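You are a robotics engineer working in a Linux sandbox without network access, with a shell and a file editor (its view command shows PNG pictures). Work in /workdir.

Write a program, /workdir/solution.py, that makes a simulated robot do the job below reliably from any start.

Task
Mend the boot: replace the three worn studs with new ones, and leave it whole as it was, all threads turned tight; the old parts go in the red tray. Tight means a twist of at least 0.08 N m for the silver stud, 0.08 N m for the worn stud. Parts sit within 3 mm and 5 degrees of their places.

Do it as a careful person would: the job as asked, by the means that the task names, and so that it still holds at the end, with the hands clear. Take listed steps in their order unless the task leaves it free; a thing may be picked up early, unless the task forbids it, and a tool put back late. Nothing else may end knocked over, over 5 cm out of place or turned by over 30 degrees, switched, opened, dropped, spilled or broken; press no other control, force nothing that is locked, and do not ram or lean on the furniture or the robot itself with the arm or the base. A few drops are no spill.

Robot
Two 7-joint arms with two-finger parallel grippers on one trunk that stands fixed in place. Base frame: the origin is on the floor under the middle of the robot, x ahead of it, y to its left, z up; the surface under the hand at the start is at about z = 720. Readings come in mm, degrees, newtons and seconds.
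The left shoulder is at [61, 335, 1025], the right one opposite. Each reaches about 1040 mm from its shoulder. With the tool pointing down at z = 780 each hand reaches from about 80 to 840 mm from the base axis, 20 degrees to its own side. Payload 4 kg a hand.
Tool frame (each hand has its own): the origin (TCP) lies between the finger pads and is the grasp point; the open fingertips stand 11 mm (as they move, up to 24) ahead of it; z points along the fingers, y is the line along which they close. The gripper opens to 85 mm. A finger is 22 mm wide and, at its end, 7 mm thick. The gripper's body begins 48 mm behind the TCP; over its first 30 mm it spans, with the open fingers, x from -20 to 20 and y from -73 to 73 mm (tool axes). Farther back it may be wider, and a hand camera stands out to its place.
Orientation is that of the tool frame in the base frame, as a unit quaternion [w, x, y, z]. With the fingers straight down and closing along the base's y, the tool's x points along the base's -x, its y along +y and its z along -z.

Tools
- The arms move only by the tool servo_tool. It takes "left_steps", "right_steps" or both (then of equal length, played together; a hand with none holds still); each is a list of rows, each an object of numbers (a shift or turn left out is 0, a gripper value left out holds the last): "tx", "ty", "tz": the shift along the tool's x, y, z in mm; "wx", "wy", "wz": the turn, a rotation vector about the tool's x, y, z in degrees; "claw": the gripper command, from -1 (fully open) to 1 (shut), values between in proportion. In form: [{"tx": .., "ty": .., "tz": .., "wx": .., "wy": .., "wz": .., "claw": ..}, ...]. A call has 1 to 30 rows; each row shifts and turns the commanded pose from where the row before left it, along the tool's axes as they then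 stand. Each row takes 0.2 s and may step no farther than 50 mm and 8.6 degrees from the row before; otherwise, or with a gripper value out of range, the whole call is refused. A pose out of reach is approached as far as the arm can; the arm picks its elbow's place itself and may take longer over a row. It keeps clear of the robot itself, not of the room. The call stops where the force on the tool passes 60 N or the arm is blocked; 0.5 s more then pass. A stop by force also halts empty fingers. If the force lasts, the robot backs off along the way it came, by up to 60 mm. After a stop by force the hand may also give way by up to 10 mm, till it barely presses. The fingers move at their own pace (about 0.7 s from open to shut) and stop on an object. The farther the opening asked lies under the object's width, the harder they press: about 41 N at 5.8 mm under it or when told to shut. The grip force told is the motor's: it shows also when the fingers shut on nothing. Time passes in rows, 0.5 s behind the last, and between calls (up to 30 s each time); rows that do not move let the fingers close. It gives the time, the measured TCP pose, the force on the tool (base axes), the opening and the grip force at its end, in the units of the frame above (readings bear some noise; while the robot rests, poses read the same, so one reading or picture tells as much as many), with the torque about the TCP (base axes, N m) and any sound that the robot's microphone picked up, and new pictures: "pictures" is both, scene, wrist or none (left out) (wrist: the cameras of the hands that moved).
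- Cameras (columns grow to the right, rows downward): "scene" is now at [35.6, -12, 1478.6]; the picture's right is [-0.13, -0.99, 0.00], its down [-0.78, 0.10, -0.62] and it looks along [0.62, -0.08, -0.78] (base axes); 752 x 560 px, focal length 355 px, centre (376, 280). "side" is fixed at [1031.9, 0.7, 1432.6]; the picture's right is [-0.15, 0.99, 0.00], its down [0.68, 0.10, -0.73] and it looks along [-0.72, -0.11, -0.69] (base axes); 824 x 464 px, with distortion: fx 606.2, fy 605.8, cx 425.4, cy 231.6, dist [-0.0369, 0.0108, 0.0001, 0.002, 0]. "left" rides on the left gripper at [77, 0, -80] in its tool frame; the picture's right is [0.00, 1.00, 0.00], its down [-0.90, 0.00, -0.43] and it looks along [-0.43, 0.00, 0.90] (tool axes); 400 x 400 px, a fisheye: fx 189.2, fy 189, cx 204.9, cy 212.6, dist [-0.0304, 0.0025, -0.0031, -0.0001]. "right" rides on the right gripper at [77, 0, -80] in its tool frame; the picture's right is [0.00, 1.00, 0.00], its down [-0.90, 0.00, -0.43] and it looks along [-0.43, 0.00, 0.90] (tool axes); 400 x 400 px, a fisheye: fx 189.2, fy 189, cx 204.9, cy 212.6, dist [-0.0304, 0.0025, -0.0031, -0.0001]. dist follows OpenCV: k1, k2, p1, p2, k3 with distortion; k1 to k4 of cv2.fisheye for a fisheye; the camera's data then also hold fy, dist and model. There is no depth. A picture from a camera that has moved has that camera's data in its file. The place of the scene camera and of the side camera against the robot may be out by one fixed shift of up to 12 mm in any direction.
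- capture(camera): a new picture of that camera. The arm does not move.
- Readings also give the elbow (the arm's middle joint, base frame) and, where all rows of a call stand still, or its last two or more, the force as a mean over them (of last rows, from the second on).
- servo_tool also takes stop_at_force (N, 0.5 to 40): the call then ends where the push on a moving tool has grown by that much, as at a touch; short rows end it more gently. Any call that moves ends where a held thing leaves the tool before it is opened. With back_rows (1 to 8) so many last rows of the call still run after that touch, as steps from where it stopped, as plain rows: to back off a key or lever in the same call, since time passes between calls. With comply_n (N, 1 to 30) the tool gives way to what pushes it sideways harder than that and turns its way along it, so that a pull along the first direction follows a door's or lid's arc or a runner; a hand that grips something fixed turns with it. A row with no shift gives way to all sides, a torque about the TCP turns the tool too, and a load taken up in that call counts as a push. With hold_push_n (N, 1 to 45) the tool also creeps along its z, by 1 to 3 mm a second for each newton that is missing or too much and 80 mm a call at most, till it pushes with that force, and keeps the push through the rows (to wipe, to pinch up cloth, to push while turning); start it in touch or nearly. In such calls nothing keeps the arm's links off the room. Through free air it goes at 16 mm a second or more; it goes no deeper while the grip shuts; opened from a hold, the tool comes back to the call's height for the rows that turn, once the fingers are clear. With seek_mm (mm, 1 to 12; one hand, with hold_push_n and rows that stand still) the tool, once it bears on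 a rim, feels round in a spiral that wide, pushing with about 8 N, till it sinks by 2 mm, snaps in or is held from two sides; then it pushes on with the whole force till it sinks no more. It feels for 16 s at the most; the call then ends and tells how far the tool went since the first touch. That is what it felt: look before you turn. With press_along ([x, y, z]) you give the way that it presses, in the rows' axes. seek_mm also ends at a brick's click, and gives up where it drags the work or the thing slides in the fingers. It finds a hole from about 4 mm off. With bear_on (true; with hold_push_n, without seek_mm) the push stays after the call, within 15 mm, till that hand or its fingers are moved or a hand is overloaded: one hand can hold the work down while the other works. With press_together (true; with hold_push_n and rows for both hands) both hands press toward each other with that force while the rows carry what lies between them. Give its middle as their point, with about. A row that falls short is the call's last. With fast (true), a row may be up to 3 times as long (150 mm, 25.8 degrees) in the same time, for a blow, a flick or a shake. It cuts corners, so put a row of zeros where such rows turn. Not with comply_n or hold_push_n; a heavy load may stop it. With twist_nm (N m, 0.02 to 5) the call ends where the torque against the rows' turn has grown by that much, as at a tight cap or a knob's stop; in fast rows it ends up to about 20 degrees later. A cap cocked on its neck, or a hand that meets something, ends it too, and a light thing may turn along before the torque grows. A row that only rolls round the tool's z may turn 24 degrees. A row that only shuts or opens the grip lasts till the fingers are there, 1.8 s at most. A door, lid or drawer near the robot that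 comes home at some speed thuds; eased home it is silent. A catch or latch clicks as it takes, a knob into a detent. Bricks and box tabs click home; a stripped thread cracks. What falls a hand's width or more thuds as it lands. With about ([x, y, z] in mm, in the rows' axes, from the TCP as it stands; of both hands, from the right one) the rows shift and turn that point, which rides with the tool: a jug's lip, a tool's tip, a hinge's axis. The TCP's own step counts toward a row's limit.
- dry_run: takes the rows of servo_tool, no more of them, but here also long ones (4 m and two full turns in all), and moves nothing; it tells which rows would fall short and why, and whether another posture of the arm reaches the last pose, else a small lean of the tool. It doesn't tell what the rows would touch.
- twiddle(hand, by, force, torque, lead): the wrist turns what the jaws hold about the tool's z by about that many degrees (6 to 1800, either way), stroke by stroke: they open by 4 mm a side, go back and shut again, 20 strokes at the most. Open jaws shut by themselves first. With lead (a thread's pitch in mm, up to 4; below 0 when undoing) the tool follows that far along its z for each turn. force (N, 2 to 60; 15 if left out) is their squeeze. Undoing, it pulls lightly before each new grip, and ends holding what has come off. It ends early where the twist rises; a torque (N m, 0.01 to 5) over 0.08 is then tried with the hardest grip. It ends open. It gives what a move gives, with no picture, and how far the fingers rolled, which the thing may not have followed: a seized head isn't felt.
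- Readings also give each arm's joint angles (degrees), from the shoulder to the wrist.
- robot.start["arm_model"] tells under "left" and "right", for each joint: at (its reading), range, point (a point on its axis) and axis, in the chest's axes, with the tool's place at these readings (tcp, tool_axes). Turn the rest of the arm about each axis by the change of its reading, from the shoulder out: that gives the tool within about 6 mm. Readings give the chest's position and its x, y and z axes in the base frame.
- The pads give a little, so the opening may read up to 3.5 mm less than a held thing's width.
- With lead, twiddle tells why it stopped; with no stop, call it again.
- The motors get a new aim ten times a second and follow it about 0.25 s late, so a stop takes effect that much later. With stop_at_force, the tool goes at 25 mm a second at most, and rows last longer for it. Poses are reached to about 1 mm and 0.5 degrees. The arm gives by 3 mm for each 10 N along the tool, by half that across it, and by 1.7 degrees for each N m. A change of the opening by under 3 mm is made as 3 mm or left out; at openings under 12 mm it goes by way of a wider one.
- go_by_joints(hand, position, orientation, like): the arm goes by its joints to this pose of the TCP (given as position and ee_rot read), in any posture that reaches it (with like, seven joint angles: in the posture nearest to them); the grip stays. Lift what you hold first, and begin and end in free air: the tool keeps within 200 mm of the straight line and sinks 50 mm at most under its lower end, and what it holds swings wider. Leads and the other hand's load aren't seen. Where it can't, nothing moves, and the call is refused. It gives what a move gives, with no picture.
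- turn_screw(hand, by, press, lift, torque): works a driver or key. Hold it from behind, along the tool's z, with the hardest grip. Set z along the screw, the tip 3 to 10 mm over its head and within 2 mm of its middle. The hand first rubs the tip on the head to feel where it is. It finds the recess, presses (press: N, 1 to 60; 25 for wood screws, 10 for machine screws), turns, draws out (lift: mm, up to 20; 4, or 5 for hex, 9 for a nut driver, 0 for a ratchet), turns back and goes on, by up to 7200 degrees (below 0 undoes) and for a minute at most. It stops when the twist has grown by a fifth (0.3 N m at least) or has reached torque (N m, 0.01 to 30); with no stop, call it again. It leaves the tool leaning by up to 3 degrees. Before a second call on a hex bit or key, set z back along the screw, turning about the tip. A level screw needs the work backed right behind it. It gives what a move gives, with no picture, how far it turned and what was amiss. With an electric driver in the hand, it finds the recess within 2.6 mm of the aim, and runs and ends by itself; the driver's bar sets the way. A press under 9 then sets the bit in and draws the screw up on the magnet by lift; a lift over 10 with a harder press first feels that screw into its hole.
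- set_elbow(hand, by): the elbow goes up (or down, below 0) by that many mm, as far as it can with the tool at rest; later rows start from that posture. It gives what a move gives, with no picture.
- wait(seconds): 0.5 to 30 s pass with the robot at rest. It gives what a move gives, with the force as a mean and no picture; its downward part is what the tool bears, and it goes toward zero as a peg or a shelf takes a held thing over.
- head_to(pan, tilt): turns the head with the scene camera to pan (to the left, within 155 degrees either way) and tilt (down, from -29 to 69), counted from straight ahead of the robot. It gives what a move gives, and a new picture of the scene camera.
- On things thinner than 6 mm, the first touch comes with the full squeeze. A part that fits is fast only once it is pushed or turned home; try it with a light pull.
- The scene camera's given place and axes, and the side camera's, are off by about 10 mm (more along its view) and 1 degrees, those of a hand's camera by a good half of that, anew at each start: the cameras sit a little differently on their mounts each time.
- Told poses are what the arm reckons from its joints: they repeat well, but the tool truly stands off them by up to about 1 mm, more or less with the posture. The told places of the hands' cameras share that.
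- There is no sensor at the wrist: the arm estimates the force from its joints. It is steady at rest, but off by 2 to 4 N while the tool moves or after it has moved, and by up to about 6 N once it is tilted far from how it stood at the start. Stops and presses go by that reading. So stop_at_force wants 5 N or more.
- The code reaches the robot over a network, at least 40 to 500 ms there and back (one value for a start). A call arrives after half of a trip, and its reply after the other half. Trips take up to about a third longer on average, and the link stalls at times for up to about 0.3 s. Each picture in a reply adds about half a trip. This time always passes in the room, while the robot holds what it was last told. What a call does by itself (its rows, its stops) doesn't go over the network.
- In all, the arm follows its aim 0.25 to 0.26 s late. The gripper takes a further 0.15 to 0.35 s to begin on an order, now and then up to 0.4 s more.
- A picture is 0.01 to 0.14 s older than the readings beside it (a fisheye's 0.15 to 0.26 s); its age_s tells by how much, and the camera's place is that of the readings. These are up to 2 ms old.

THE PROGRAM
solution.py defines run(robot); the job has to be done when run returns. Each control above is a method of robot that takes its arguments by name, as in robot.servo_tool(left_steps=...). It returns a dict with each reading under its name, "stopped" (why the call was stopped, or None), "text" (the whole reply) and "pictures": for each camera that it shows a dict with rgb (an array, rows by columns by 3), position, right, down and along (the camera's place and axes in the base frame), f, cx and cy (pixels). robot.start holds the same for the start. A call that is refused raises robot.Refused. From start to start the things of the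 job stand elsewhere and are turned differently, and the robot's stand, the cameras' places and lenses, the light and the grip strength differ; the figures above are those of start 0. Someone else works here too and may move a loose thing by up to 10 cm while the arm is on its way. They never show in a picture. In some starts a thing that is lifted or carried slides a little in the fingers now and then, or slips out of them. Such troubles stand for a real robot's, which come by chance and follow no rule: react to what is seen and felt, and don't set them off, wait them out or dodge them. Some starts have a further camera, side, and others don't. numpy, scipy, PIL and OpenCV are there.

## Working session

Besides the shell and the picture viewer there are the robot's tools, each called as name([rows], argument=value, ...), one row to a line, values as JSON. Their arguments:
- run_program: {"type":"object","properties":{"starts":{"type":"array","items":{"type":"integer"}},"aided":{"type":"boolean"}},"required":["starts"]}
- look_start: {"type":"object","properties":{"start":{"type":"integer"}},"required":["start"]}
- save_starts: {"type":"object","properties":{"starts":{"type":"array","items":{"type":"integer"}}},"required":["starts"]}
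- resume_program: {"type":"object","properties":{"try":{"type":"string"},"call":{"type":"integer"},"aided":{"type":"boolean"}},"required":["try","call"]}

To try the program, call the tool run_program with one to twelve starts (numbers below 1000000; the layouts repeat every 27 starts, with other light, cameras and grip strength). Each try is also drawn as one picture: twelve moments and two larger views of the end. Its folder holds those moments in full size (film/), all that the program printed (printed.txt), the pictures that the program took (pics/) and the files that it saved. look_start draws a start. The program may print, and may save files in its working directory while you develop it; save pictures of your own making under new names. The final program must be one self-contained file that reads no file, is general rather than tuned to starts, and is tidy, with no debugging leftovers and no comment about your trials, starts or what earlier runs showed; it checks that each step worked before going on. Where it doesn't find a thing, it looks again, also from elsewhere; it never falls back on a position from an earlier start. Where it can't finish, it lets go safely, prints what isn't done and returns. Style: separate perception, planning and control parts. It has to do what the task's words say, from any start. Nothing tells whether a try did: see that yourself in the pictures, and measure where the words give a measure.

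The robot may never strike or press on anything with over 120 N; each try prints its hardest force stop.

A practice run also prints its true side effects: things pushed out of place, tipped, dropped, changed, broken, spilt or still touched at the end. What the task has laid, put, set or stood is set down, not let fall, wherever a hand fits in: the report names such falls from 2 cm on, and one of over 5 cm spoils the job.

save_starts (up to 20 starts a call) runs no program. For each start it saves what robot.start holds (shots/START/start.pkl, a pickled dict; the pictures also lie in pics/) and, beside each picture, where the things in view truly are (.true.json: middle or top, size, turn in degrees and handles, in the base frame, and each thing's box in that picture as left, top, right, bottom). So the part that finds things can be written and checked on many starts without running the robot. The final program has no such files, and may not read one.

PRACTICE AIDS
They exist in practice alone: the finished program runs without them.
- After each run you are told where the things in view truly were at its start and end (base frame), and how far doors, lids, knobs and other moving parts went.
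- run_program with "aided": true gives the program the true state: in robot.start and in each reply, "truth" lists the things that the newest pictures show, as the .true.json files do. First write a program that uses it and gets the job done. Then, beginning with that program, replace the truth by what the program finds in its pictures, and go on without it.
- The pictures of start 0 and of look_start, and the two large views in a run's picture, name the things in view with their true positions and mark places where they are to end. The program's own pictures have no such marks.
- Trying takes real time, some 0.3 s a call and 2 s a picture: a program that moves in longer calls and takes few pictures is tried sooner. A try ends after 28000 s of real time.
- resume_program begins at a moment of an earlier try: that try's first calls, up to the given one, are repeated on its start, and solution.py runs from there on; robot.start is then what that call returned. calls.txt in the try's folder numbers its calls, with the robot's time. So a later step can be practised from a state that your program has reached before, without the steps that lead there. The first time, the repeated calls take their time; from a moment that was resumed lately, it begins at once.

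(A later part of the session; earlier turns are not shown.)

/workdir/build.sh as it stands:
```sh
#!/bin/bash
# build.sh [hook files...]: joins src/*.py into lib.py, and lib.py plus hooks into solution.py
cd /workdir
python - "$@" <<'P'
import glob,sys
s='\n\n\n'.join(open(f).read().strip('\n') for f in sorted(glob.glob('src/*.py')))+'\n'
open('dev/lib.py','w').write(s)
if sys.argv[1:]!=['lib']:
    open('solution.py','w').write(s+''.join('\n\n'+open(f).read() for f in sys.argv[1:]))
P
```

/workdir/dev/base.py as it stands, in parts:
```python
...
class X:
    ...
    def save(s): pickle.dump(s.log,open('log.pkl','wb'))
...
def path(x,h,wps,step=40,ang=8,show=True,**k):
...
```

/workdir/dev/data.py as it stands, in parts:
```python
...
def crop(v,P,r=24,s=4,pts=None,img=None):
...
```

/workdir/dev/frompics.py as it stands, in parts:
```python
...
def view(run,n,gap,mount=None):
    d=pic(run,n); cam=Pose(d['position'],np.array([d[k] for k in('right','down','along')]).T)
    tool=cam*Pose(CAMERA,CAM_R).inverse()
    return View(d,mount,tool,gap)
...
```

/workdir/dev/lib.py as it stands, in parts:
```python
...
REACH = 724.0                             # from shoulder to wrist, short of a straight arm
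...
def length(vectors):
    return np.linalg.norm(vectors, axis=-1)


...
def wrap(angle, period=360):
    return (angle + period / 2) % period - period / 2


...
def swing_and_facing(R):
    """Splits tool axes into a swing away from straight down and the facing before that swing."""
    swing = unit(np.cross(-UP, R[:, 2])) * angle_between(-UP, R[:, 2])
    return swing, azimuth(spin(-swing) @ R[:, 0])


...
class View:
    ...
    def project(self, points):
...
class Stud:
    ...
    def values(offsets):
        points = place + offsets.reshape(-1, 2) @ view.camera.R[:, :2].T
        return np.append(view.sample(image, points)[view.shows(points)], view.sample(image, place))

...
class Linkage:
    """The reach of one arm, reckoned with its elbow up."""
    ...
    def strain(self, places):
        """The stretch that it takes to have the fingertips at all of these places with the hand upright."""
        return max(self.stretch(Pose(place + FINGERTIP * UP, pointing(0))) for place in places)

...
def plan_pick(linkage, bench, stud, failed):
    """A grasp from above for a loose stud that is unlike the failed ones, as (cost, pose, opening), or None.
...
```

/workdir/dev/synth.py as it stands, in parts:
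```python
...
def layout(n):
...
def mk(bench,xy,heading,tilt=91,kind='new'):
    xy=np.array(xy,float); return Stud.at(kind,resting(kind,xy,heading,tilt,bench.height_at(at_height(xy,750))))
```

```bash
cd /workdir && sed -n 1480,1860p solution.py
```

```text
        picture = self.robot.capture(camera=self.side)['pictures'][self.side]
        return View(picture, self.mount, self.pose, self.gap)


# ======================================================================================================
# Control: what the fingers do
# ======================================================================================================

SLIDE = 11.0        # how far a stud may have slid down in the fingers
PULL = 5.0          # how far the arm is told to rise to draw on a stud; it gives, so this makes about 10 N


def descend(arm, pose):
    """Lowers the open hand to a pose that should be free."""
    arm.play(arm.line(pose.shifted(4 * UP), 4), stop_at_force=14)
    if arm.pose.p[2] > pose.p[2] + 7:
        raise Trouble('the fingers met something on the way down')
    arm.move([pose.shifted(3 * UP), None])
    arm.settle(pose.shifted(3 * UP))
    arm.move([pose, None])


def take(arm, least=14.0, most=24.0):
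    arm.play([SHUT])
    if not least < arm.gap < most:
        raise Trouble(f'the fingers shut to {arm.gap:.0f} mm, which is not a stud')


def touch_down(arm, pose, early=SLIDE, late=14.0):
    """Lowers the hand till it touches, which should be at about this pose; returns how much higher it was."""
    start = pose.shifted(early * UP)
    if arm.aim.p[2] > start.p[2] + 3 and arm.play(arm.line(start, 4), stop_at_force=12):
        raise Trouble('the hand touched something too early')
    if not arm.feel(pose.shifted(-late * UP)):
        raise Trouble('the hand found nothing to touch')
    return arm.pose.p[2] - pose.p[2]


def skim_down(arm, pose):
    """Brings the fingertips just over the top that they should nearly touch at this pose; returns how much higher."""
    arm.settle(pose.shifted(22 * UP))
    rise = touch_down(arm, pose, early=4) + 0.8
    if abs(rise) > 3:
        raise Trouble('the fingers met something on the way down')
    arm.move([pose.shifted(rise * UP), None])
    arm.settle(pose.shifted(rise * UP))
    return rise


def let_go(arm, opening):
    arm.move([opening, *arm.linkage.column(arm.aim, arm.aim.p[2] + 35)[1:], None])


def check_held(arm):
    if not arm.holding:
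        raise Trouble('the stud slipped out of the fingers')


def check_loose(arm):
    """Draws lightly on the stud that the fingers have taken, to be sure that it is not fast."""
    fast = arm.feel(arm.aim.shifted(12 * UP), force=9, step=2)
    check_held(arm)
    if fast:
        arm.load = None
        raise Trouble('the stud is not loose')


def stand_in_hole(arm, pose):
    """Feels the pin of a held stud into the hole at whose mouth it is at `pose`, and lets the stud go."""
    ahead = level(swing_and_facing(pose.R)[1])
    aside = np.cross(UP, ahead)

    def probe(offset, above):
        goal = pose.shifted(offset[0] * ahead + offset[1] * aside)
        arm.move([arm.aim.shifted(max(goal.p[2] + above - arm.aim.p[2], 0) * UP), goal.shifted(above * UP), None])
        arm.settle(goal.shifted(above * UP))
        check_held(arm)
        return touch_down(arm, goal, early=above)

    flat = probe((7, 0), 8)
    for offset in ((0, 0), *ring(1.6, 6)[[0, 3, 1, 4, 2, 5]], *ring(3.0, 10)[[0, 5, 1, 6, 9, 4]]):
        if probe(offset, flat + 4) < flat - 1.0:
            let_go(arm, RAISE_OPENING)
            return
    raise Trouble('the pin did not find the hole')


def regrip(arm, turning, facing, start):
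    """Opens at one facing and swings back to another."""
    arm.move([arm.pose, turning.OPENING, turning.grip(facing), *turning.arc(facing, start), None])


def comes_free(arm, turning, facing):
    """Draws on the stud that the fingers hold at the sole; if it comes along, lifts it clear of its socket."""
    grip = turning.grip(facing)
    arm.play([grip.shifted(PULL * UP), None, None])
    if arm.pose.p[2] - grip.p[2] > 0.6 * PULL and not arm.feel(grip.shifted((PULL + 10) * UP), force=9, step=2):
        arm.play([None])
        check_held(arm)
        if arm.pose.p[2] - grip.p[2] > PULL + 6 and arm.force[2] > -6:
            return True
    check_held(arm)
    arm.play([grip])
    return False


def unscrew(arm, turning, facing):
    """Undoes the stud that the open fingers stand round, and ends holding it just above its socket."""
    turned = 0
    while turned < 2 * THREAD_TURN:
        arm.play([SHUT, turning.grip(facing, 2 + PULL), *turning.arc(facing, turning.high, 2 + PULL)])
        turned += turning.high - facing
        if comes_free(arm, turning, turning.high):
            return
        facing = turning.first(turning.high, 1)
        regrip(arm, turning, turning.high, facing)
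    raise Trouble('the worn stud does not come off')


def start_thread(arm, turning, grip_height):
    """Sets the held stud on the socket and turns it till it holds against a pull. Returns the last facing."""
    for slid in (0, 0, 2.5, -2.5):
        way = replace(turning, offset=turning.offset + slid)
        contact = way.grip(way.high, grip_height + PIN_LENGTH)
        arm.settle(contact.shifted(SLIDE * UP))
        check_held(arm)
        height = grip_height + PIN_LENGTH + touch_down(arm, contact)
        arm.play([way.grip(way.high, height - 3), *way.arc(way.high, way.low, height - 4)])
        pressed = arm.pose.p[2]
        arm.play([way.grip(way.low, height + PULL), None, None])
        check_held(arm)
        if arm.pose.p[2] - pressed < 2.7:
            return way.low
        arm.move([way.grip(way.low, height + 8), *way.arc(way.low, way.high, height + 8)])
    raise Trouble('the thread does not catch')


def seated(arm, turning, facing):
    """Turns on in small steps. A tight stud stays behind and wedges the shut fingers apart.

    Returns whether it did so, and the facing reached.
    """
    start = min(turning.high, (turning.low + turning.high) / 2 + 45)
    start -= (start - facing) % 60 if turning.high - turning.low > 120 else 0
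    regrip(arm, turning, facing, start)
    take(arm)
    gaps = [arm.gap]
    for facing in np.arange(start - 5, max(start - 90, turning.low - 15), -5):
        arm.play([turning.grip(facing), None])
        gaps.append(arm.gap)
        if arm.gap > min(gaps) + 0.9:
            return True, facing
        if len(gaps) > 6 and np.ptp(gaps[-6:]) < 0.3:
            break
    return False, facing


def tighten(arm, turning, facing):
    """Turns the started stud in, stroke by stroke, till it is tight. Returns how far it turned."""
    turned = 0
    while turned < 2 * THREAD_TURN:
        start = turning.first(facing, -1)
        regrip(arm, turning, facing, start)
        take(arm)
        flats, facing = min(arm.gap, FLATS + 0.3), start
        for end in (turning.low + 16, turning.low):
            stopped = arm.play(turning.arc(facing, end) + [None], twist_nm=0.3)
            check_held(arm)
            facing = end if not stopped else end + (swing_and_facing(arm.pose.R)[1] - end + 5) % 360 - 5
            if stopped or arm.gap > flats + 0.6:
                turned += start - facing
                tight, facing = seated(arm, turning, facing)
                if tight:
                    arm.move([turning.OPENING])
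                    return turned
                break
        else:
            turned += start - facing
    raise Trouble('the new stud does not get tight')


# ======================================================================================================
# Control: both arms, and taking the hand's camera where something is to be seen
# ======================================================================================================

BOOT_MATCH = 0.5                    # the least score of the sole's match
SURE, SURE_ON_SOLE = 0.8, 1.4       # the least scores of a stud's fit to near pictures


class Rig:
    """The robot at the bench. It works with one arm at a time and keeps `bench` up to date."""

    def __init__(self, robot):
        self.robot = robot
        self.arms = [Arm(robot, 'right'), Arm(robot, 'left')]
        self.arm, self.bench = self.arms[0], None
        self.views, self.white = [], None           # the pictures of the last survey, and how they show white
        self.outset, self.first_views = None, []    # the bench as it was expected, and as it was first seen
        self.attempt = 0                            # a repeated attempt looks from other places

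    # ---- the arms

    def park(self, arm):
        if not arm.parked:
            arm.rise((self.bench.table if self.bench else TABLE_ABOUT) + 260)
            place = at_height(arm.linkage.shoulder + (390, math.copysign(185, arm.linkage.shoulder[1]), 0), 1020)
            arm.swing_to(Pose(place, pointing(arm.linkage.outward(place))))
            arm.parked = True

    def nearest_arm(self, *places):
        """The arm in use if it reaches the places upright, else the one that comes nearest to that."""
        if self.arm.mount is not None and self.arm.linkage.strain(places) < REACH - 5:
            return self.arm
        return min(self.arms, key=lambda arm: arm.linkage.strain(places) - 15 * (arm is self.arm))

    def use(self, arm):
        """Makes this the working arm, with the other out of its way and its camera measured."""
        for other in self.arms:
            if other is not arm:
                self.park(other)
        self.arm = arm
        if arm.mount is None and self.views:
            self.measure_camera([self.look_from(pose_over_boot(arm.linkage, self.bench))])

    def go(self, pose, gap=None, without=None):
        self.arm.travel(Room(self.bench, without), pose, gap)

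    def hover(self, pose, height, gap=None, without=None):
        self.go(self.arm.linkage.column(pose, pose.p[2] + height)[-1], gap, without)

    # ---- taking pictures

    def look_from(self, pose, gap=None):
        self.go(pose, gap)
        return self.arm.look()

    def look_round(self, target, rolls, **how):
        """Near pictures of a place from several sides, starting with the side the wrist is turned to."""
        arm = self.arm
        rolls = np.sort(rolls)[::-1 if arm.joints[6] > 0 else 1] + (0, 35, -35)[self.attempt % 3]
        gap = None if arm.holding else 36
        poses = poses_round(arm.linkage, Room(self.bench, target), target, gap or arm.gap, rolls, **how)
        if not poses:
            raise Trouble('there is no way to look at a place from near by')
        return [self.look_from(pose, gap) for pose in poses]

    def first_looks(self):
        """Pictures that may show the boot: from the head, turned this way and that, then from the hands."""
        yield View(self.robot.start['pictures']['scene'])
        for pan in (0, -35, 35):
            yield View(self.robot.head_to(pan=pan, tilt=50)['pictures']['scene'])
        for arm, aside in itertools.product(self.arms, (450, 150)):
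            self.use(arm)
            spot = np.array([550, math.copysign(aside, arm.linkage.shoulder[1]), 1150])
            arm.move(arm.linkage.glide(arm.aim, pose_to_view(arm.linkage, spot)))
            yield arm.look()

    # ---- the bench as a whole

    def find_bench(self):
        """Finds the boot, and with it about where the rest stands."""
        self.views = self.first_views = []
        for arm in self.arms:
            arm.mount = None
            self.park(arm)
        for view in self.first_looks():
            score, boot = search_boot(view, TABLE_ABOUT + SOLE_TOP)
            if score > BOOT_MATCH:
                self.bench = Bench.about(boot)
                self.use(self.nearest_arm(self.bench.block.p))
                score, boot = search_boot(self.look_from(pose_over_boot(self.arm.linkage, self.bench)), boot.p[2])
                if score > BOOT_MATCH:
                    self.bench, self.outset = Bench.about(boot), Bench.about(boot)
                    return
                self.park(self.arm)
        raise Trouble('the boot is not to be seen')

    def measure_camera(self, far_views):
        """Finds the error of the working hand's camera from the block's holes; returns all pictures used."""
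        arm, bench = self.arm, self.bench
        views = far_views + self.look_round(bench.block.p, (-120, -40, 40, 120), nearest=85)
        bench.block, mount = fit_block(views, bench.block)
        if not self.views:
            rise = self.feel_block(views) - bench.block.p[2]
            bench.table, bench.boot = bench.table + rise, bench.boot.shifted(rise * UP)
            bench.block, mount = fit_block(views, bench.block.shifted(rise * UP))
        arm.mount, arm.white = mount, sole_white(far_views, bench.boot)
        return views

    def feel_block(self, views):
        """The height of the block's top, found by touching a bare part of it with the fingertips."""
        arm = self.arm
        things = [place for strength, place in spot_studs(views, self.bench, 'new') if strength > 0.15]
        pose, opening = plan_touch(arm.linkage, self.bench, things, arm.joints[6])
        self.go(pose.shifted(30 * UP), opening)
        touch_down(arm, pose, early=14, late=20)
        height = lowest_tip(arm.pose, arm.gap) - 0.2
        arm.rise(arm.pose.p[2] + 35)
        return height

    def survey(self):
        """Looks over the whole board, and notes where the boot, the block and the tray are."""
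        arm, bench = self.arm, self.bench
        far_views = [self.look_from(pose_over_boot(arm.linkage, self.outset), None if arm.holding else FULLY_OPEN)]
        shift = 45 * level(135 * self.attempt) * (self.attempt % 3 == 2)
        far_views += [self.look_from(pose) for pose in survey_poses(arm.linkage, self.outset, shift)]
        views = self.measure_camera(far_views) if arm.mount is None else far_views
        score, boot = search_boot(views[0], bench.boot.p[2])
        if score < BOOT_MATCH:
            raise Trouble('the boot is not to be seen')
        bench.boot = boot
        bench.block = fit_block(views, bench.block, arm.mount)[0]
        bench.tray = find_tray(far_views, bench) or bench.tray
        self.views, self.first_views, self.white = views, self.first_views or far_views, arm.white

    def candidates(self, kind):
        """The loose studs of this kind that the last survey may show: (weight, stud)."""
        earlier = [] if self.first_views[0] is self.views[0] else self.first_views
        return find_studs(self.views, self.bench, kind, self.white, earlier)

    # ---- single things

    def examine(self, kind, place):
        """The loose stud at a place, seen from near by."""
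        bench = self.bench
        views = self.look_round(place, (-55, 55) if bench.on_block(place) else (-100, 0, 100))
        if bench.on_block(place):
            bench.block = fit_block(views, bench.block, self.arm.mount)[0]
        stud = fit_loose_stud(views, kind, place, bench)
        bench.forget(place)
        if (stud.score < SURE or kind_by_colour(views, stud, self.arm.white) != kind
                or bench.in_socket(stud.middle) or bare_socket(views, bench, stud.middle)):
            raise Trouble(f'the {kind} stud is not where it was seen')
        bench.loose.append(stud)
        return stud

    def still_there(self, stud):
        """The stud as the hand sees it from where it hovers."""
        now = StudFit([self.arm.look()], stud.kind, stud.middle, self.bench).follow(stud)
        if now.score < 0.55 * stud.score or apart(now.middle, stud.middle) > 3.5:
            raise Trouble('the stud is no longer where it was')
        return now

    def look_in_tray(self):
        """Notes anew where the tray stands, and returns the places of what lies in it."""
        bench = self.bench
        if bench.tray is None:
            raise Trouble('the red tray is not to be seen')
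        view, = self.look_round(bench.tray.p + TRAY_RIM * UP, (0,), nearest=85, aheads=(85, 110))
        tray = find_tray([view], bench)
        taken = tray and tray_contents(view, tray)
        if taken is None:
            raise Trouble('the tray is no longer where it was')
        bench.tray = tray
        bench.loose = [stud for stud in bench.loose if not bench.in_tray(stud.middle)]
        bench.loose += [Stud('worn', place) for place in taken]
        return taken

    def check_tray(self):
        if tray_contents(self.arm.look(), self.bench.tray) is None:
            raise Trouble('the tray is no longer where it was')

    def inspect_socket(self, index):
        """Looks at a socket from near by and notes its place. Returns the stud in it, or None if it is empty."""
        bench = self.bench
        place = bench.socket(index)
        views = self.look_round(place + 5 * UP, (-60, 60), nearest=55)
        stud, foot = None, empty_socket(views, place)
        if foot is None:
            stud = fit_seated_stud(views, 'worn', place, bench, 4.5)
            foot = stud.pose.p
            if stud.score < SURE_ON_SOLE or kind_by_colour(views, stud, self.arm.white) == 'new':
                stud, foot = fit_seated_stud(views, 'new', place, bench, 1.5), place
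                if stud.score < SURE:
                    raise Trouble('it is not clear what is in the socket')
        bench.boot = bench.boot.shifted(at_height(foot - place, 0))
        return stud


# ======================================================================================================
# The job
```

```bash
cd /workdir && sed -n 1860,2160p solution.py
```

```text
# The job
# ======================================================================================================

BROWN = 0.12        # the least brownness of a worn stud in the sole
PATIENCE = 9        # the most setbacks in one chore


class Job:
    """The steps of the job, what is left of it, and what to do after a setback."""

    def __init__(self, robot):
        self.rig = Rig(robot)
        self.sockets = {}           # for each socket with a worn stud at first: 'worn', 'open', 'started' or 'done'
        self.strays = 0             # how many worn studs are neither in the boot nor in the tray
        self.standing = None        # where a new stud stands in the block
        self.candidates = []        # the loose new studs that the last survey may show
        self.tried = []             # the places of the studs that were gone for
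        self.failed_grasps = []

    @property
    def arm(self):
        return self.rig.arm

    @property
    def bench(self):
        return self.rig.bench

    # ---- loose studs

    def take_stock(self):
        self.rig.survey()
        self.candidates = self.rig.candidates('new')
        self.bench.loose = [stud for weight, stud in self.candidates[:WORN_STUDS + 1]
                            if weight > 0.08 and stud.score > SURE]

    def next_of(self, candidates, kind):
        """Takes the likeliest stud off a list and returns its place; each vain try there counts against it."""
        if not candidates:
            raise Trouble(f'no loose {kind} stud is to be seen')
        weights = [weight * 0.4 ** sum(apart(stud.middle, place) < 12 for place in self.tried)
                   for weight, stud in candidates]
        self.tried.append(candidates.pop(np.argmax(weights))[1].middle)
        return self.tried[-1]

    def gripped(self, stud):
        """Notes how a stud sits in the fingers that have just shut on it."""
        held = self.arm.pose.inverse() * stud.pose
        self.arm.load = Stud.at(stud.kind, held.shifted((0, -held(SHAPES[stud.kind].middle)[1], 0)))
        self.bench.forget(stud.middle)
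        self.candidates = [pair for pair in self.candidates if apart(pair[1].middle, stud.middle) > 15]

    def pick(self, stud, bound_for):
        """Grips a loose stud, with the arm that has the best grasp and can take it where it is bound."""
        plans = {arm: plan_pick(arm.linkage, self.bench, stud, self.failed_grasps) for arm in self.rig.arms
                 if arm is self.arm or arm.linkage.strain([bound_for]) < REACH + 50}
        arm = min(plans, key=lambda arm: plans[arm][0] + 2 * (arm is not self.arm) if plans[arm] else np.inf)
        if not plans[arm]:
            raise Trouble('there is no room to grip the stud')
        _, pose, opening = plans[arm]
        self.rig.use(arm)
        self.failed_grasps.append(pose)
        self.rig.hover(pose, 30, opening, stud.middle)
        self.rig.still_there(stud)
        descend(arm, pose)
        take(arm, least=11)
        self.failed_grasps.pop()
        self.gripped(stud)
        if self.bench.on_sole(stud.middle):
            check_loose(arm)

    def lay_on_block(self):
        """Lays the held stud on the block; returns its place there."""
        arm, held, bench = self.arm, self.arm.load, self.bench
        raiser = min(self.rig.arms, key=lambda arm: arm.linkage.strain([bench.block.p]))
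        pose = plan_laying(arm.linkage, raiser.linkage, bench, held.pose)
        self.rig.hover(pose, 25)
        touch_down(arm, pose)
        check_held(arm)
        place = arm.pose(held.middle)
        let_go(arm, RAISE_OPENING)
        return place

    def raise_stud(self, stud):
        """Takes a stud that lies flat on the block and stands it in a hole; returns its place there."""
        rig, arm, ground = self.rig, self.arm, self.bench.block.p[2]
        rig.go(raising_grasp(stud.pose, ground).shifted(25 * UP), RAISE_OPENING, stud.middle)
        stud = rig.still_there(stud)
        rise = skim_down(arm, raising_grasp(stud.pose, ground))
        take(arm)
        self.gripped(Stud.at('new', resting('new', stud.middle, azimuth(-arm.pose.z), 90, ground + rise)))
        arm.rise(arm.pose.p[2] + 30)
        check_held(arm)
        pose, hole = plan_standing(arm.linkage, self.bench, arm.load.pose, azimuth(arm.pose.z))
        rig.go(pose.shifted(20 * UP))
        stand_in_hole(arm, pose)
        return hole + 6 * UP

    def stand_new_stud(self):
        """Brings a new stud to stand in the block."""
        rig, bench = self.rig, self.bench
        place = self.lay_on_block() if self.arm.load else self.next_of(self.candidates, 'new')
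        for _ in range(6):
            rig.use(rig.nearest_arm(place, bench.block.p))
            stud = rig.examine('new', place)
            if bench.in_hole(stud):
                self.standing = stud.middle
                return
            raisers = [arm for arm in rig.arms if can_raise(arm.linkage, bench, stud)]
            if raisers:
                rig.use(min(raisers, key=lambda arm: arm.linkage.strain([place])))
                place = self.raise_stud(stud)
            else:
                self.pick(stud, bench.block.p)
                place = self.lay_on_block()
        raise Trouble('the new stud will not stand in the block')

    def put_in_tray(self):
        rig, arm = self.rig, self.arm
        pose, opening = plan_drop(arm.linkage, self.bench, arm.load.pose, rig.look_in_tray())
        rig.hover(pose, 40)
        rig.check_tray()
        arm.move([pose.shifted(30 * UP), None])
        touch_down(arm, pose)
        check_held(arm)
        rig.check_tray()
        let_go(arm, opening)
        self.strays -= 1

    def count_strays(self):
        taken_out = sum(state != 'worn' for state in self.sockets.values())
        self.strays = max(taken_out - len(self.rig.look_in_tray()), 0)

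    def clear_stray(self):
        """Takes a worn stud that is in the hand, or has got away, to the tray."""
        rig, bench = self.rig, self.bench
        if not self.arm.load:
            self.count_strays()
            if not self.strays:
                return
            place = self.next_of([pair for pair in rig.candidates('worn') if not bench.in_tray(pair[1].middle)], 'worn')
            rig.use(rig.nearest_arm(place, bench.tray.p))
            self.pick(rig.examine('worn', place), bench.tray.p)
        self.put_in_tray()

    # ---- the sockets

    def note(self, index, state):
        """Notes a socket's new state; whatever is in a socket does not count as a loose stud."""
        self.sockets[index] = state
        self.bench.vacant = [index for index, state in self.sockets.items() if state == 'open']
        self.candidates = [pair for pair in self.candidates if not self.bench.in_socket(pair[1].middle)]

    def reach_stud(self, turning, stud, way):
        """Brings the open fingers round the stud in a socket; returns their facing."""
        facing = turning.first(stud.heading + 90, way)
        self.rig.hover(turning.grip(facing), 30, turning.OPENING, turning.foot)
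        descend(self.arm, turning.grip(facing))
        return facing

    def remove_worn(self, index, turning, stud):
        unscrew(self.arm, turning, self.reach_stud(turning, stud, 1))
        self.arm.load = turning.stud_at_mouth('worn')
        self.note(index, 'open')
        self.strays += 1
        self.put_in_tray()

    def bring_new(self, index, turning):
        """Takes the stud that stands in the block and starts it in a socket; returns the fingers' facing."""
        rig, arm, grip_height = self.rig, self.arm, 1.5
        place, self.standing = self.standing, None
        stud = rig.examine('new', place)
        if not self.bench.in_hole(stud):
            raise Trouble('the new stud no longer stands in the block')
        pose, opening = plan_lifting(arm.linkage, self.bench, stud, turning, grip_height)
        rig.go(pose.shifted(30 * UP), opening, stud.middle)
        descend(arm, pose)
        take(arm, most=FLATS + 1)
        self.gripped(stud)
        self.note(index, 'started')
        rig.hover(turning.grip(turning.high), 40)
        rig.go(turning.grip(turning.high, grip_height + PIN_LENGTH + SLIDE + 4), without=turning.foot)
        return start_thread(arm, turning, grip_height)

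    def resume_new(self, turning, stud):
        """Sees to it that the new stud left in a socket sits in the thread; returns the fingers' facing."""
        arm = self.arm
        facing = self.reach_stud(turning, stud, -1)
        take(arm)
        if not comes_free(arm, turning, facing):
            return facing
        arm.load = turning.stud_at_mouth('new')
        self.rig.go(turning.grip(turning.high, SLIDE + 6), without=turning.foot)
        return start_thread(arm, turning, 2.5 - PIN_LENGTH)

    def advance(self, index):
        """Takes the work on a socket one step on, going by what is seen there."""
        rig, bench, state = self.rig, self.bench, self.sockets[index]
        if self.arm.load or self.standing is None and state != 'started':
            self.stand_new_stud()
        places = [bench.socket(index) + 10 * UP, bench.block.p]
        if state == 'worn' and bench.tray:
            places.append(bench.tray.p)
        rig.use(rig.nearest_arm(*places))
        stud = rig.inspect_socket(index)
        turning = plan_turning(self.arm.linkage, bench, bench.socket(index))
        if stud and stud.kind == 'worn':
            self.remove_worn(index, turning, stud)
        elif stud and state == 'worn':
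            raise Trouble('it is not clear what is in the socket')
        elif not stud and (state == 'worn' or self.standing is None):
            self.strays += state == 'worn'
            self.note(index, 'open')
            raise Trouble('a stud has left its socket')
        else:
            facing = self.resume_new(turning, stud) if stud else self.bring_new(index, turning)
            self.arm.load = None
            tighten(self.arm, turning, facing)
            self.arm.rise(self.arm.pose.p[2] + 35)
            self.note(index, 'done')

    # ---- the whole

    def begin(self):
        """Finds the things, and the sockets with worn studs, the nearest first."""
        self.rig.find_bench()
        self.take_stock()
        worn = np.argsort(brownness(self.rig.views, self.bench.boot, self.rig.white))[-WORN_STUDS:].tolist()
        worn.sort(key=lambda index: self.arm.linkage.strain([self.bench.socket(index)]))
        self.sockets = dict.fromkeys(worn, 'worn')

    def review(self):
        """Looks the finished work over, and notes what is amiss."""
        self.take_stock()
        for index in np.flatnonzero(brownness(self.rig.views, self.bench.boot, self.rig.white) > BROWN).tolist():
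            self.note(index, 'worn')
        self.count_strays()

    def chores(self):
        """What is left to do: 'begin', 'stray', or sockets by their index. What is in the hand comes first."""
        if not self.sockets:
            return ['begin']
        sockets = [index for index, state in self.sockets.items() if state != 'done']
        if self.arm.load:
            return ['stray'] if self.arm.load.kind == 'worn' else sockets
        return ['stray'] * bool(self.strays) + sockets

    def recover(self, chore):
        """Gets the hand clear after a setback and looks again; with a stud in it, only every other time."""
        self.arm.back_off()
        if not self.arm.load:
            self.rig.park(self.arm)
        if chore not in ('begin', 'review') and not (self.arm.load and self.rig.attempt % 2):
            self.take_stock()

    def work(self):
        """Does chore after chore, and turns to another one where setbacks pile up."""
        steps = {'begin': self.begin, 'review': self.review, 'stray': self.clear_stray}
        setbacks, upset, reviewed = Counter(), False, False
        while self.chores() or not reviewed:
            chore = min(self.chores() or ['review'], key=lambda chore: setbacks[chore] // 3)
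            if setbacks[chore] >= PATIENCE:
                break
            self.rig.attempt = setbacks[chore]
            try:
                if upset:
                    upset = False
                    self.recover(chore)
                    continue
                steps.get(chore, functools.partial(self.advance, chore))()
                reviewed = chore == 'review'
            except Exception as trouble:
                print(f'Setback: {trouble}.')
                setbacks[chore] += 1
                upset = True

    def end(self):
        """Sets down what the hand still holds, takes both arms out of the way and tells what is not done."""
        try:
            if not self.arm.parked:
                self.arm.back_off()
            if self.arm.load:
                self.lay_on_block()
        except Exception as trouble:
            print(f'The last stud could not be set down: {trouble}.')
        for arm in self.rig.arms:
            self.rig.park(arm)
        if not self.sockets:
            print('Not done: the things were not found, so no stud is changed.')
        for index, state in self.sockets.items():
            if state != 'done':
                print(f'Not done: socket {index + 1} has no tight new stud.')
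        if self.strays:
            print(f'Not done: worn studs missing from the tray: {self.strays}.')


def run(robot):
    job = Job(robot)
    job.work()
    job.end()
```

```bash
cd /workdir && ./build.sh lib; ls dev; cat dev/frompics.py; cat dev/pl.py; cat dev/pm.py; cat runs/028_start169/printed.txt; python3 dev/pl.py 028_start169 | tail -120
```

```text
audit.py
base.py
cal0.py
cam.py
d16.py
d20.py
data.py
ds
ds.py
e1.py
e2.py
e3.py
e4.py
e5.py
e6.py
e7.py
ed.py
f0.txt
f1.txt
frompics.py
hook_data.py
hook_data2.py
hook_data3.py
hook_drop.py
hook_log.py
hook_trace.py
l0.txt
l1.txt
land.pkl
lib.py
mk_ds.py
mk_land.py
mk_tray.py
mont.py
names.py
pl.py
pm.py
rep.py
sole.pkl
sole_far.pkl
synth.py
t130.py
t130b.py
t159.py
t_boot0.py
t_cal.py
t_ch2.py
t_change.py
t_chroma.py
t_creep.py
t_ct.py
t_f22.py
t_find.py
t_kind.py
t_kind2.py
t_land.py
t_miss.py
t_near.py
t_near2.py
t_new.py
t_pick.py
t_rust.py
t_search.py
t_seat.py
t_seat2.py
t_sock.py
t_sock2.py
t_sole.py
t_sole2.py
t_sole3.py
t_sole4.py
t_sole5.py
t_sole6.py
t_sole7.py
t_stud.py
t_tray.py
t_tray2.py
t_tray3.py
tray.pkl
x_reach.py
import json,glob,numpy as np
from PIL import Image
from lib import *
CAM_R=np.array([[0,1,0],[-0.9,0,-0.43],[-0.43,0,0.9]],float).T
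U,_,Vt=np.linalg.svd(CAM_R); CAM_R=U@Vt
def pic(run,n):
    f=glob.glob(f'/workdir/runs/{run}/pics/{n:03d}_*.png'); f=[x for x in f if 'right' in x or 'left' in x][0]
    d=json.load(open(f[:-4]+'.json')); d['rgb']=np.array(Image.open(f).convert('RGB')); return d
def view(run,n,gap,mount=None):
    d=pic(run,n); cam=Pose(d['position'],np.array([d[k] for k in('right','down','along')]).T)
    tool=cam*Pose(CAMERA,CAM_R).inverse()
    return View(d,mount,tool,gap)
def numbers(run): return sorted(int(f.split('/')[-1][:3]) for f in glob.glob(f'/workdir/runs/{run}/pics/*.png') if not f.split('/')[-1].startswith('000'))
import sys,json,glob
for f in sorted(glob.glob(f'/workdir/runs/{sys.argv[1]}/pics/*.json')):
    n=f.split('/')[-1]
    if not n.startswith('000'): print(n[:3]+n[4],','.join(str(round(v)) for v in json.load(open(f))['position']),end=' | ')
print()
import sys,json,glob
from PIL import Image, ImageDraw
run=sys.argv[1]; a,b=int(sys.argv[2]),int(sys.argv[3]); size=int(sys.argv[4]) if len(sys.argv)>4 else 400
fs=[f for f in sorted(glob.glob(f'/workdir/runs/{run}/pics/*.png')) if a<=int(f.split('/')[-1][:3])<=b]
cols=1600//size; W=Image.new('RGB',(1600,size*((len(fs)+cols-1)//cols)))
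for i,f in enumerate(fs):
    m=Image.open(f).convert('RGB').resize((size,size),Image.LANCZOS); ImageDraw.Draw(m).text((3,3),f.split('/')[-1][:5],fill=(255,0,255)); W.paste(m,(i%cols*size,i//cols*size))
W.save('/workdir/m1.png')
Setback: the stud slipped out of the fingers.
Setback: a stud has left its socket.
Setback: the stud slipped out of the fingers.
Setback: there is no room to grip the stud.
Setback: there is no room to grip the stud.
Setback: the new stud is not where it was seen.
Setback: there is no room to grip the stud.
Setback: the new stud is not where it was seen.
Setback: the new stud is not where it was seen.
Setback: the new stud is not where it was seen.
Not done: socket 1 has no tight new stud.
008r 660,-120,1078 | 011r 660,-134,1080 | 013r 810,38,1030 | 015r 808,-154,1030 | 018r 782,-345,1030 | 020r 533,-354,1030 | 022r 534,-158,1030 | 025r 539,32,1030 | 027r 469,53,1030 | 030r 429,-198,1030 | 033r 536,-224,905 | 035r 602,-227,906 | 038r 611,-293,906 | 040r 547,-313,906 | 049r 728,-387,878 | 052r 786,-318,878 | 054r 728,-285,879 | 057r 815,-340,865 | 070r 586,-193,890 | 072r 601,-276,890 | 075r 574,-292,893 | 109r 558,-167,888 | 112r 578,-250,887 | 114r 724,-248,992 | 116r 707,-160,992 | 156r 556,49,917 | 158r 564,164,880 | 163r 564,165,840 | 166r 706,-159,991 | 168r 724,-246,993 | 171r 579,-250,887 | 173r 558,-167,887 | 186r 660,-133,1082 | 188r 810,39,1032 | 191r 808,-154,1030 | 193r 782,-345,1030 | 195r 532,-354,1030 | 197r 535,-157,1030 | 199r 539,32,1030 | 201r 469,52,1030 | 203r 428,-198,1030 | 206r 676,-159,992 | 208r 741,-221,992 | 213r 661,-134,1080 | 215r 811,-7,1031 | 217r 808,-199,1030 | 220r 782,-390,1030 | 222r 532,-399,1030 | 224r 535,-203,1030 | 226r 538,-11,1030 | 228r 470,7,1030 | 230r 430,-242,1030 | 233r 498,-199,870 | 235r 532,-271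,870 | 237r 455,-293,871 | 239r 557,-249,856 | 250r 608,-214,897 | 252r 573,-291,897 | 254r 580,-324,877 | 266r 661,-134,1080 | 268r 811,39,1030 | 270r 808,-154,1030 | 272r 781,-346,1030 | 275r 532,-354,1030 | 277r 534,-157,1029 | 279r 539,33,1030 | 281r 469,52,1030 | 283r 429,-198,1030 | 285r 604,-177,892 | 288r 622,-261,892 | 290r 602,-273,893 | 309r 563,-219,887 | 311r 574,-304,886 | 313r 774,-191,993 | 315r 751,-103,993 | 388r 555,48,917 | 390r 563,100,883 | 394r 563,100,844 | 397r 751,-103,992 | 399r 774,-189,993 | 402r 574,-305,886 | 404r 561,-219,886 | 483r 644,-188,978 | 486r 653,-256,1003 | 491r 658,-132,1079 | 493r 810,40,1030 | 495r 808,-154,1030 | 497r 783,-345,1030 | 499r 532,-353,1030 | 501r 534,-157,1030 | 503r 539,33,1030 | 505r 469,53,1030 | 508r 429,-198,1029 | 510r 615,-350,870 | 512r 693,-365,870 | 514r 665,-439,870 | 516r 645,-468,856 | 526r 612,-305,890 | 528r 558,-239,889 | 531r 560,-345,894 | 553r 530,-215,887 | 555r 589,-277,888 | 557r 743,-7,992 | 559r 655,31,992 | 631r 559,45,917 | 633r 562,134,883 | 637r 562,134,842 | 640r 656,32,991 | 642r 743,-5,993 | 644r 588,-276,888 | 646r 531,-214,888 | 743r 643,-190,980 | 745r 656,-222,980 | 751r 660,-134,1078 | 753r 810,39,1029 | 755r 808,-154,1030 | 757r 782,-345,1030 | 759r 533,-355,1030 | 761r 534,-158,1031 | 763r 539,34,1030 | 765r 469,52,1030 | 767r 429,-198,1030 | 769r 511,94,882 | 771r 576,138,882 | 773r 610,66,882 | 778r 660,-134,1081 | 780r 841,8,1031 | 782r 840,-186,1030 | 784r 814,-376,1030 | 786r 564,-387,1030 | 788r 566,-190,1029 | 790r 570,2,1030 | 792r 502,21,1030 | 794r 461,-229,1030 | 797r 649,-188,978 | 799r 658,-219,1028 | 801r 622,-248,1003 | 806r 659,-133,1080 | 808r 809,39,1030 | 810r 807,-154,1030 | 812r 783,-345,1029 | 814r 532,-355,1030 | 816r 534,-158,1030 | 818r 538,33,1030 |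 820r 469,52,1030 | 822r 429,-198,1030 | 824r 543,-219,889 | 826r 556,-303,890 | 832r 661,-134,1079 | 834r 811,39,1030 | 836r 807,-154,1030 | 838r 782,-345,1029 | 840r 532,-353,1030 | 842r 534,-157,1030 | 844r 540,33,1030 | 846r 470,53,1030 | 848r 428,-198,1030 | 850r 517,32,882 | 852r 585,72,882 | 854r 612,-3,882 | 859r 662,-135,1080 | 861r 857,38,1031 | 863r 853,-154,1030 | 865r 826,-346,1030 | 867r 576,-354,1030 | 869r 579,-158,1030 | 871r 584,34,1030 | 873r 514,52,1029 | 875r 474,-198,1030 | 878r 571,-295,890 | 880r 524,-368,889 | 
```

```bash
cd /workdir && cat > dev/t169.py <<'E'
import sys; sys.path.insert(0,'/workdir/dev')
from frompics import *
run='028_start169'
ns=[483,486,743,745,797,799,801]
from PIL import ImageDraw
W=Image.new('RGB',(1600,800))
for i,n in enumerate(ns):
    v=view(run,n,36); c=v.project(np.array([652,-202,737.]))
    m=Image.fromarray(v.rgb.astype(np.uint8)).crop((int(c[0])-50,int(c[1])-50,int(c[0])+50,int(c[1])+50)).resize((400,400),Image.LANCZOS)
    ImageDraw.Draw(m).text((3,3),str(n),fill=(255,0,255)); W.paste(m,(i%4*400,i//4*400))
W.save('/workdir/m1.png')
E
python3 dev/t169.py; cat dev/t_pick.py; cat dev/audit.py | head -60
```

```text
from synth import *
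import time,sys,os
from multiprocessing import Pool
def one(n):
    bench,S=layout(n); out=[]; T=0
    bench.loose=[mk(bench,t['centre'][:2],0) for t in S]
    for t in S:
        r=''
        if abs(bench.boot.local(np.array(t['centre']))[1])>125 and n!=20: continue
        for h in range(0,180,30):
            st=mk(bench,t['centre'][:2],h+180*(h%60>0))
            lk=min(LK.values(),key=lambda l:max(apart(l.shoulder,st.middle),apart(l.shoulder,bench.block.p))-15*(l is LK['right'])); t0=time.process_time()
            room=Room(bench,st.middle); g=bench.height_at(st.middle)
            b=plan_pick(lk,bench,st)
            if b:
                p,o=b; c=lk.clearance(room,[p],o,g+1); l=p.local(st.middle)
                r+=' .' if c>6 and o<38 else f' c{c:.0f}o{o:.0f}l{angle_between(p.z,-UP):.0f}'
            else: r+=' X'
            T=max(T,time.process_time()-t0)
        out.append(f"{bench.boot.local(np.array(t['centre']))[:2].round().astype(int)} {r}")
    return f"{n} t{T:.1f} "+' | '.join(o for o in out if not o.endswith(' .'*6))
with Pool(2) as p:
    for r in p.imap(one,[int(a) for a in sys.argv[1:]] or range(27)): print(r,flush=True)
from synth import *
import sys,lib
from multiprocessing import Pool
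WORN=(0,3,4)
LK={'right':Linkage((61,-335,1025)),'left':Linkage((61,335,1025))}
def exact(link,p):
    s,t=link.within_reach(p).step_to(p); return length(s)<4 and length(t)<2.5
def one(n):
    base,S=layout(n); rng=np.random.default_rng(n); bad=Counter(); info=set()
    for k in range(5):
        d=np.r_[(0,0) if k==0 else 7*level(45+90*k)[:2],0]; yaw=0 if k==0 else rng.uniform(-1.5,1.5)
        boot=Pose.flat(*(base.boot.p+d)[:2],852,base.boot.yaw+yaw)
        bench=Bench(720,boot,base.block.shifted(d*.6),base.tray)
        raiser=min(LK.values(),key=lambda l:l.strain([bench.block.p]))
        # laying, raising, standing
        holes=set()
        for layer in LK.values():
            if layer.strain([bench.block.p])>REACH+50: continue
            st=mk(bench,bench.block((0,0))[:2],0)
            held=Pose(st.middle+(FINGERTIP-7)*UP,pointing(0)).inverse()*st.pose
            try: p=plan_laying(layer,raiser,bench,held)
            except Trouble as t: bad['lay']+=1; continue
            lay=Stud.at('new',p*held)
            for dh in (-10,0,10):
                s=mk(bench,lay.middle[:2],azimuth(lay.pose.z)+dh)
                rs=[l for l in LK.values() if can_raise(l,bench,s)]
                if not rs: bad['raise']+=1; continue
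                l=min(rs,key=lambda l:l.strain([s.middle]))
                g=raising_grasp(s.pose,741)
                if not exact(l,g.shifted(25*UP)): bad['raise-exact']+=1
                h=g.inverse()*resting('new',s.middle,azimuth(-g.z),90,741)
                try: ps,hole=plan_standing(l,bench,h,azimuth(g.z)); holes.add(tuple(bench.block.local(hole)[:2].round()))
                except Trouble: bad['stand']+=1; continue
                if not exact(l,ps.shifted(20*UP)): bad['stand-exact']+=1
        for i in WORN:
            arms=set()
            for places in ([bench.socket(i)+10*UP,bench.block.p],[bench.socket(i)+10*UP,bench.block.p,bench.tray.p]):
                for cur in LK:
                    a=cur if LK[cur].strain(places)<REACH-5 else min(LK,key=lambda a:LK[a].strain(places)-15*(a==cur))
                    arms.add((a,len(places)))
            for a,np_ in arms:
                l=LK[a]
                try: t=plan_turning(l,bench,bench.socket(i))
                except Trouble: bad[f'turn{i}{a}']+=1; continue
                info.add(f'{i}{a[0]}{t.lean}')
                if np_==3:
                    taken=[]
                    for _ in range(3):
                        try: p,o=plan_drop(l,bench,t.stud_at_mouth('worn').pose,taken)
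                        except Trouble: bad[f'drop{i}{a}']+=1; break
                        taken.append(p(t.stud_at_mouth('worn').middle))
                    if not poses_round(l,Room(bench,bench.tray.p),bench.tray.p+TRAY_RIM*UP,17,[0],nearest=85,aheads=(85,110)): bad['looktray']+=1
                    continue
                for hole in bench.block(HOLES):
                    used=tuple(bench.block.local(hole)[:2].round()) in holes
                    for h in (0,20,40):
                        s=Stud.at('new',Pose.flat(*hole,h))
                        try:
                            p,o=plan_lifting(l,bench,s,t,1.5)
                            if not exact(l,p.shifted(30*UP)): bad[f'lift-exact{i}{a[0]}'+'U'*used]+=1
```

View /workdir/m1.png

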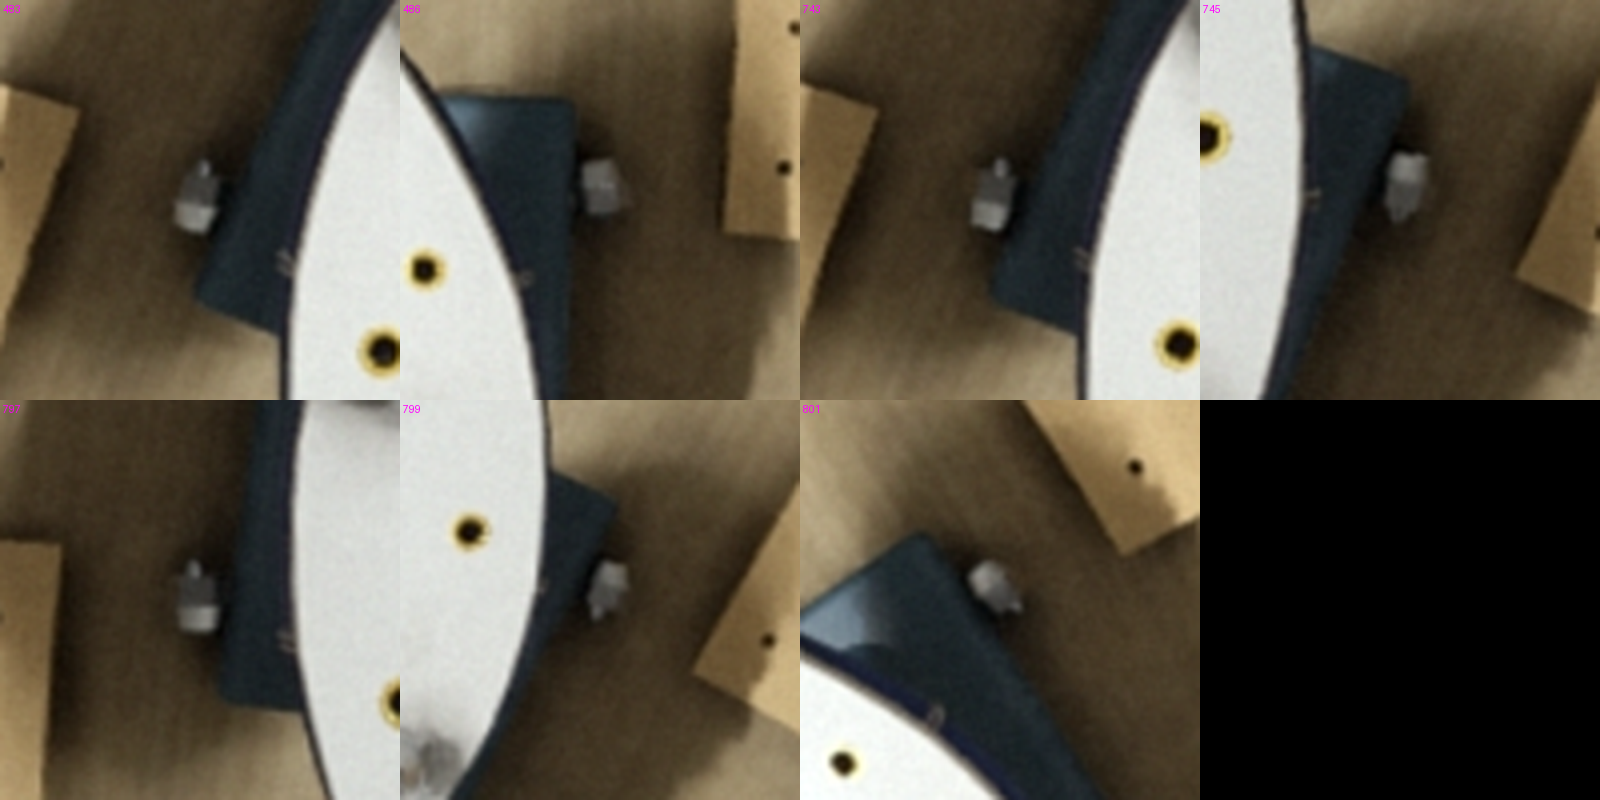

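```bash
cd /workdir && cat dev/synth.py; cat > dev/t_foot.py <<'E'
from synth import *
import time,sys
from multiprocessing import Pool
LK={'right':Linkage((61,-335,1025)),'left':Linkage((61,335,1025))}
def one(a):
    n,x,y,h=a
    bench,S=layout(n); bench.loose=[]
    place=bench.boot((x,y)); place[2]=740
    st=mk(bench,place[:2],bench.boot.yaw+h)
    out=[]
    for k,lk in LK.items():
        if lk.strain([bench.block.p])>REACH+50 and lk is not min(LK.values(),key=lambda l:l.strain([bench.block.p])): continue
        t0=time.process_time(); b=plan_pick(lk,bench,st,[])
        if b:
            c,p,o=b; sw,f=swing_and_facing(p.R)
            out.append(f'{k[0]} c{c:.0f} lean{length(sw):.0f} f{wrap(f-bench.boot.yaw):.0f}')
        else: out.append(k[0]+' X')
    return f'{n} {x} {y} h{h}: '+' | '.join(out)+f' t{time.process_time()-t0:.0f}'
if __name__=='__main__':
    jobs=[(n,x,y,h) for n in (7,0,3) for x,y in ((87,-62),(30,-62),(-80,-62),(87,62),(-80,62)) for h in (0,90)]
    with Pool(2) as p:
        for r in p.imap(one,jobs): print(r,flush=True)
E
cd dev && time python3 t_foot.py
```

```text
import json,glob,pickle
from lib import *
def layout(n):
    T={}
    for f in glob.glob(f'/workdir/shots/{n}/**/*.true.json',recursive=True):
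        j=json.load(open(f)); j=j if isinstance(j,list) else j.get('things',j)
        for t in j: T[t['name'],tuple(t.get('centre',t.get('top',[])))]=t
    T=list(T.values())
    b=[t for t in T if 'boot' in t['name']]
    seated=[t for t in T if 'stud' in t['name'] and 'centre' in t and t['centre'][2]>850]
    yaw=seated[0]['yaw']
    if b: boot=Pose.flat(*b[0]['centre'][:2],852,yaw)
    else:
        R=spin(yaw*UP)[:2,:2]; best=None
        for s in SOCKETS:
            c=np.array(seated[0]['centre'][:2])-R@s; P=c+SOCKETS@R.T
            e=sum(apart(P,t['centre']).min() for t in seated)
            if best is None or e<best[0]: best=(e,c)
        boot=Pose.flat(*best[1],852,yaw)
    tr=[t for t in T if t['name']=='stud tray']
    tray=tr and Pose.flat(*tr[0]['top'][:2],729,tr[0]['yaw']) or None
    bench=Bench(720,boot,boot*Pose.flat(*BLOCK_FROM_BOOT,BLOCK_TOP-SOLE_TOP,0),tray)
    studs=[t for t in T if t['name']=='silver stud' and t['centre'][2]<800]
    return bench,studs
LK={'right':Linkage((64,-332,1025)),'left':Linkage((64,332,1025))}
def mk(bench,xy,heading,tilt=91,kind='new'):
    xy=np.array(xy,float); return Stud.at(kind,resting(kind,xy,heading,tilt,bench.height_at(at_height(xy,750))))
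7 87 -62 h0: r X t13
7 87 -62 h90: r X t14
7 30 -62 h0: r c15 lean20 f-105 t14
7 30 -62 h90: r c14 lean20 f-105 t11
7 -80 -62 h0: r c12 lean20 f-90 t8
7 -80 -62 h90: r c11 lean20 f-90 t6
7 87 62 h0: r X t5
7 87 62 h90: r X t7
7 -80 62 h0: r X t1
7 -80 62 h90: r X t1
0 87 -62 h0: r X | l c12 lean20 f-75 t8
0 87 -62 h90: r X | l c12 lean20 f-75 t6
0 30 -62 h0: r c15 lean20 f-105 | l c15 lean20 f-90 t12
0 30 -62 h90: r c14 lean20 f-105 | l c14 lean20 f-90 t12
0 -80 -62 h0: r c13 lean20 f-90 | l c16 lean40 f90 t13
0 -80 -62 h90: r c12 lean20 f-90 | l c16 lean40 f90 t14
0 87 62 h0: r X | l X t2
0 87 62 h90: r X | l X t1
0 -80 62 h0: r X | l X t8
0 -80 62 h90: r X | l X t8
3 87 -62 h0: r c12 lean20 f-75 t10
3 87 -62 h90: r c11 lean20 f-75 t7
3 30 -62 h0: r c15 lean20 f-90 t12
3 30 -62 h90: r c14 lean20 f-90 t12
3 -80 -62 h0: r c12 lean20 f-90 t9
3 -80 -62 h90: r c11 lean20 f-90 t6
3 87 62 h0: r X t12
3 87 62 h90: r X t12
3 -80 62 h0: r c15 lean30 f-60 t12
3 -80 62 h90: r c15 lean30 f-60 t12
real	3m6.257s
user	6m0.675s
sys	0m0.790s
```

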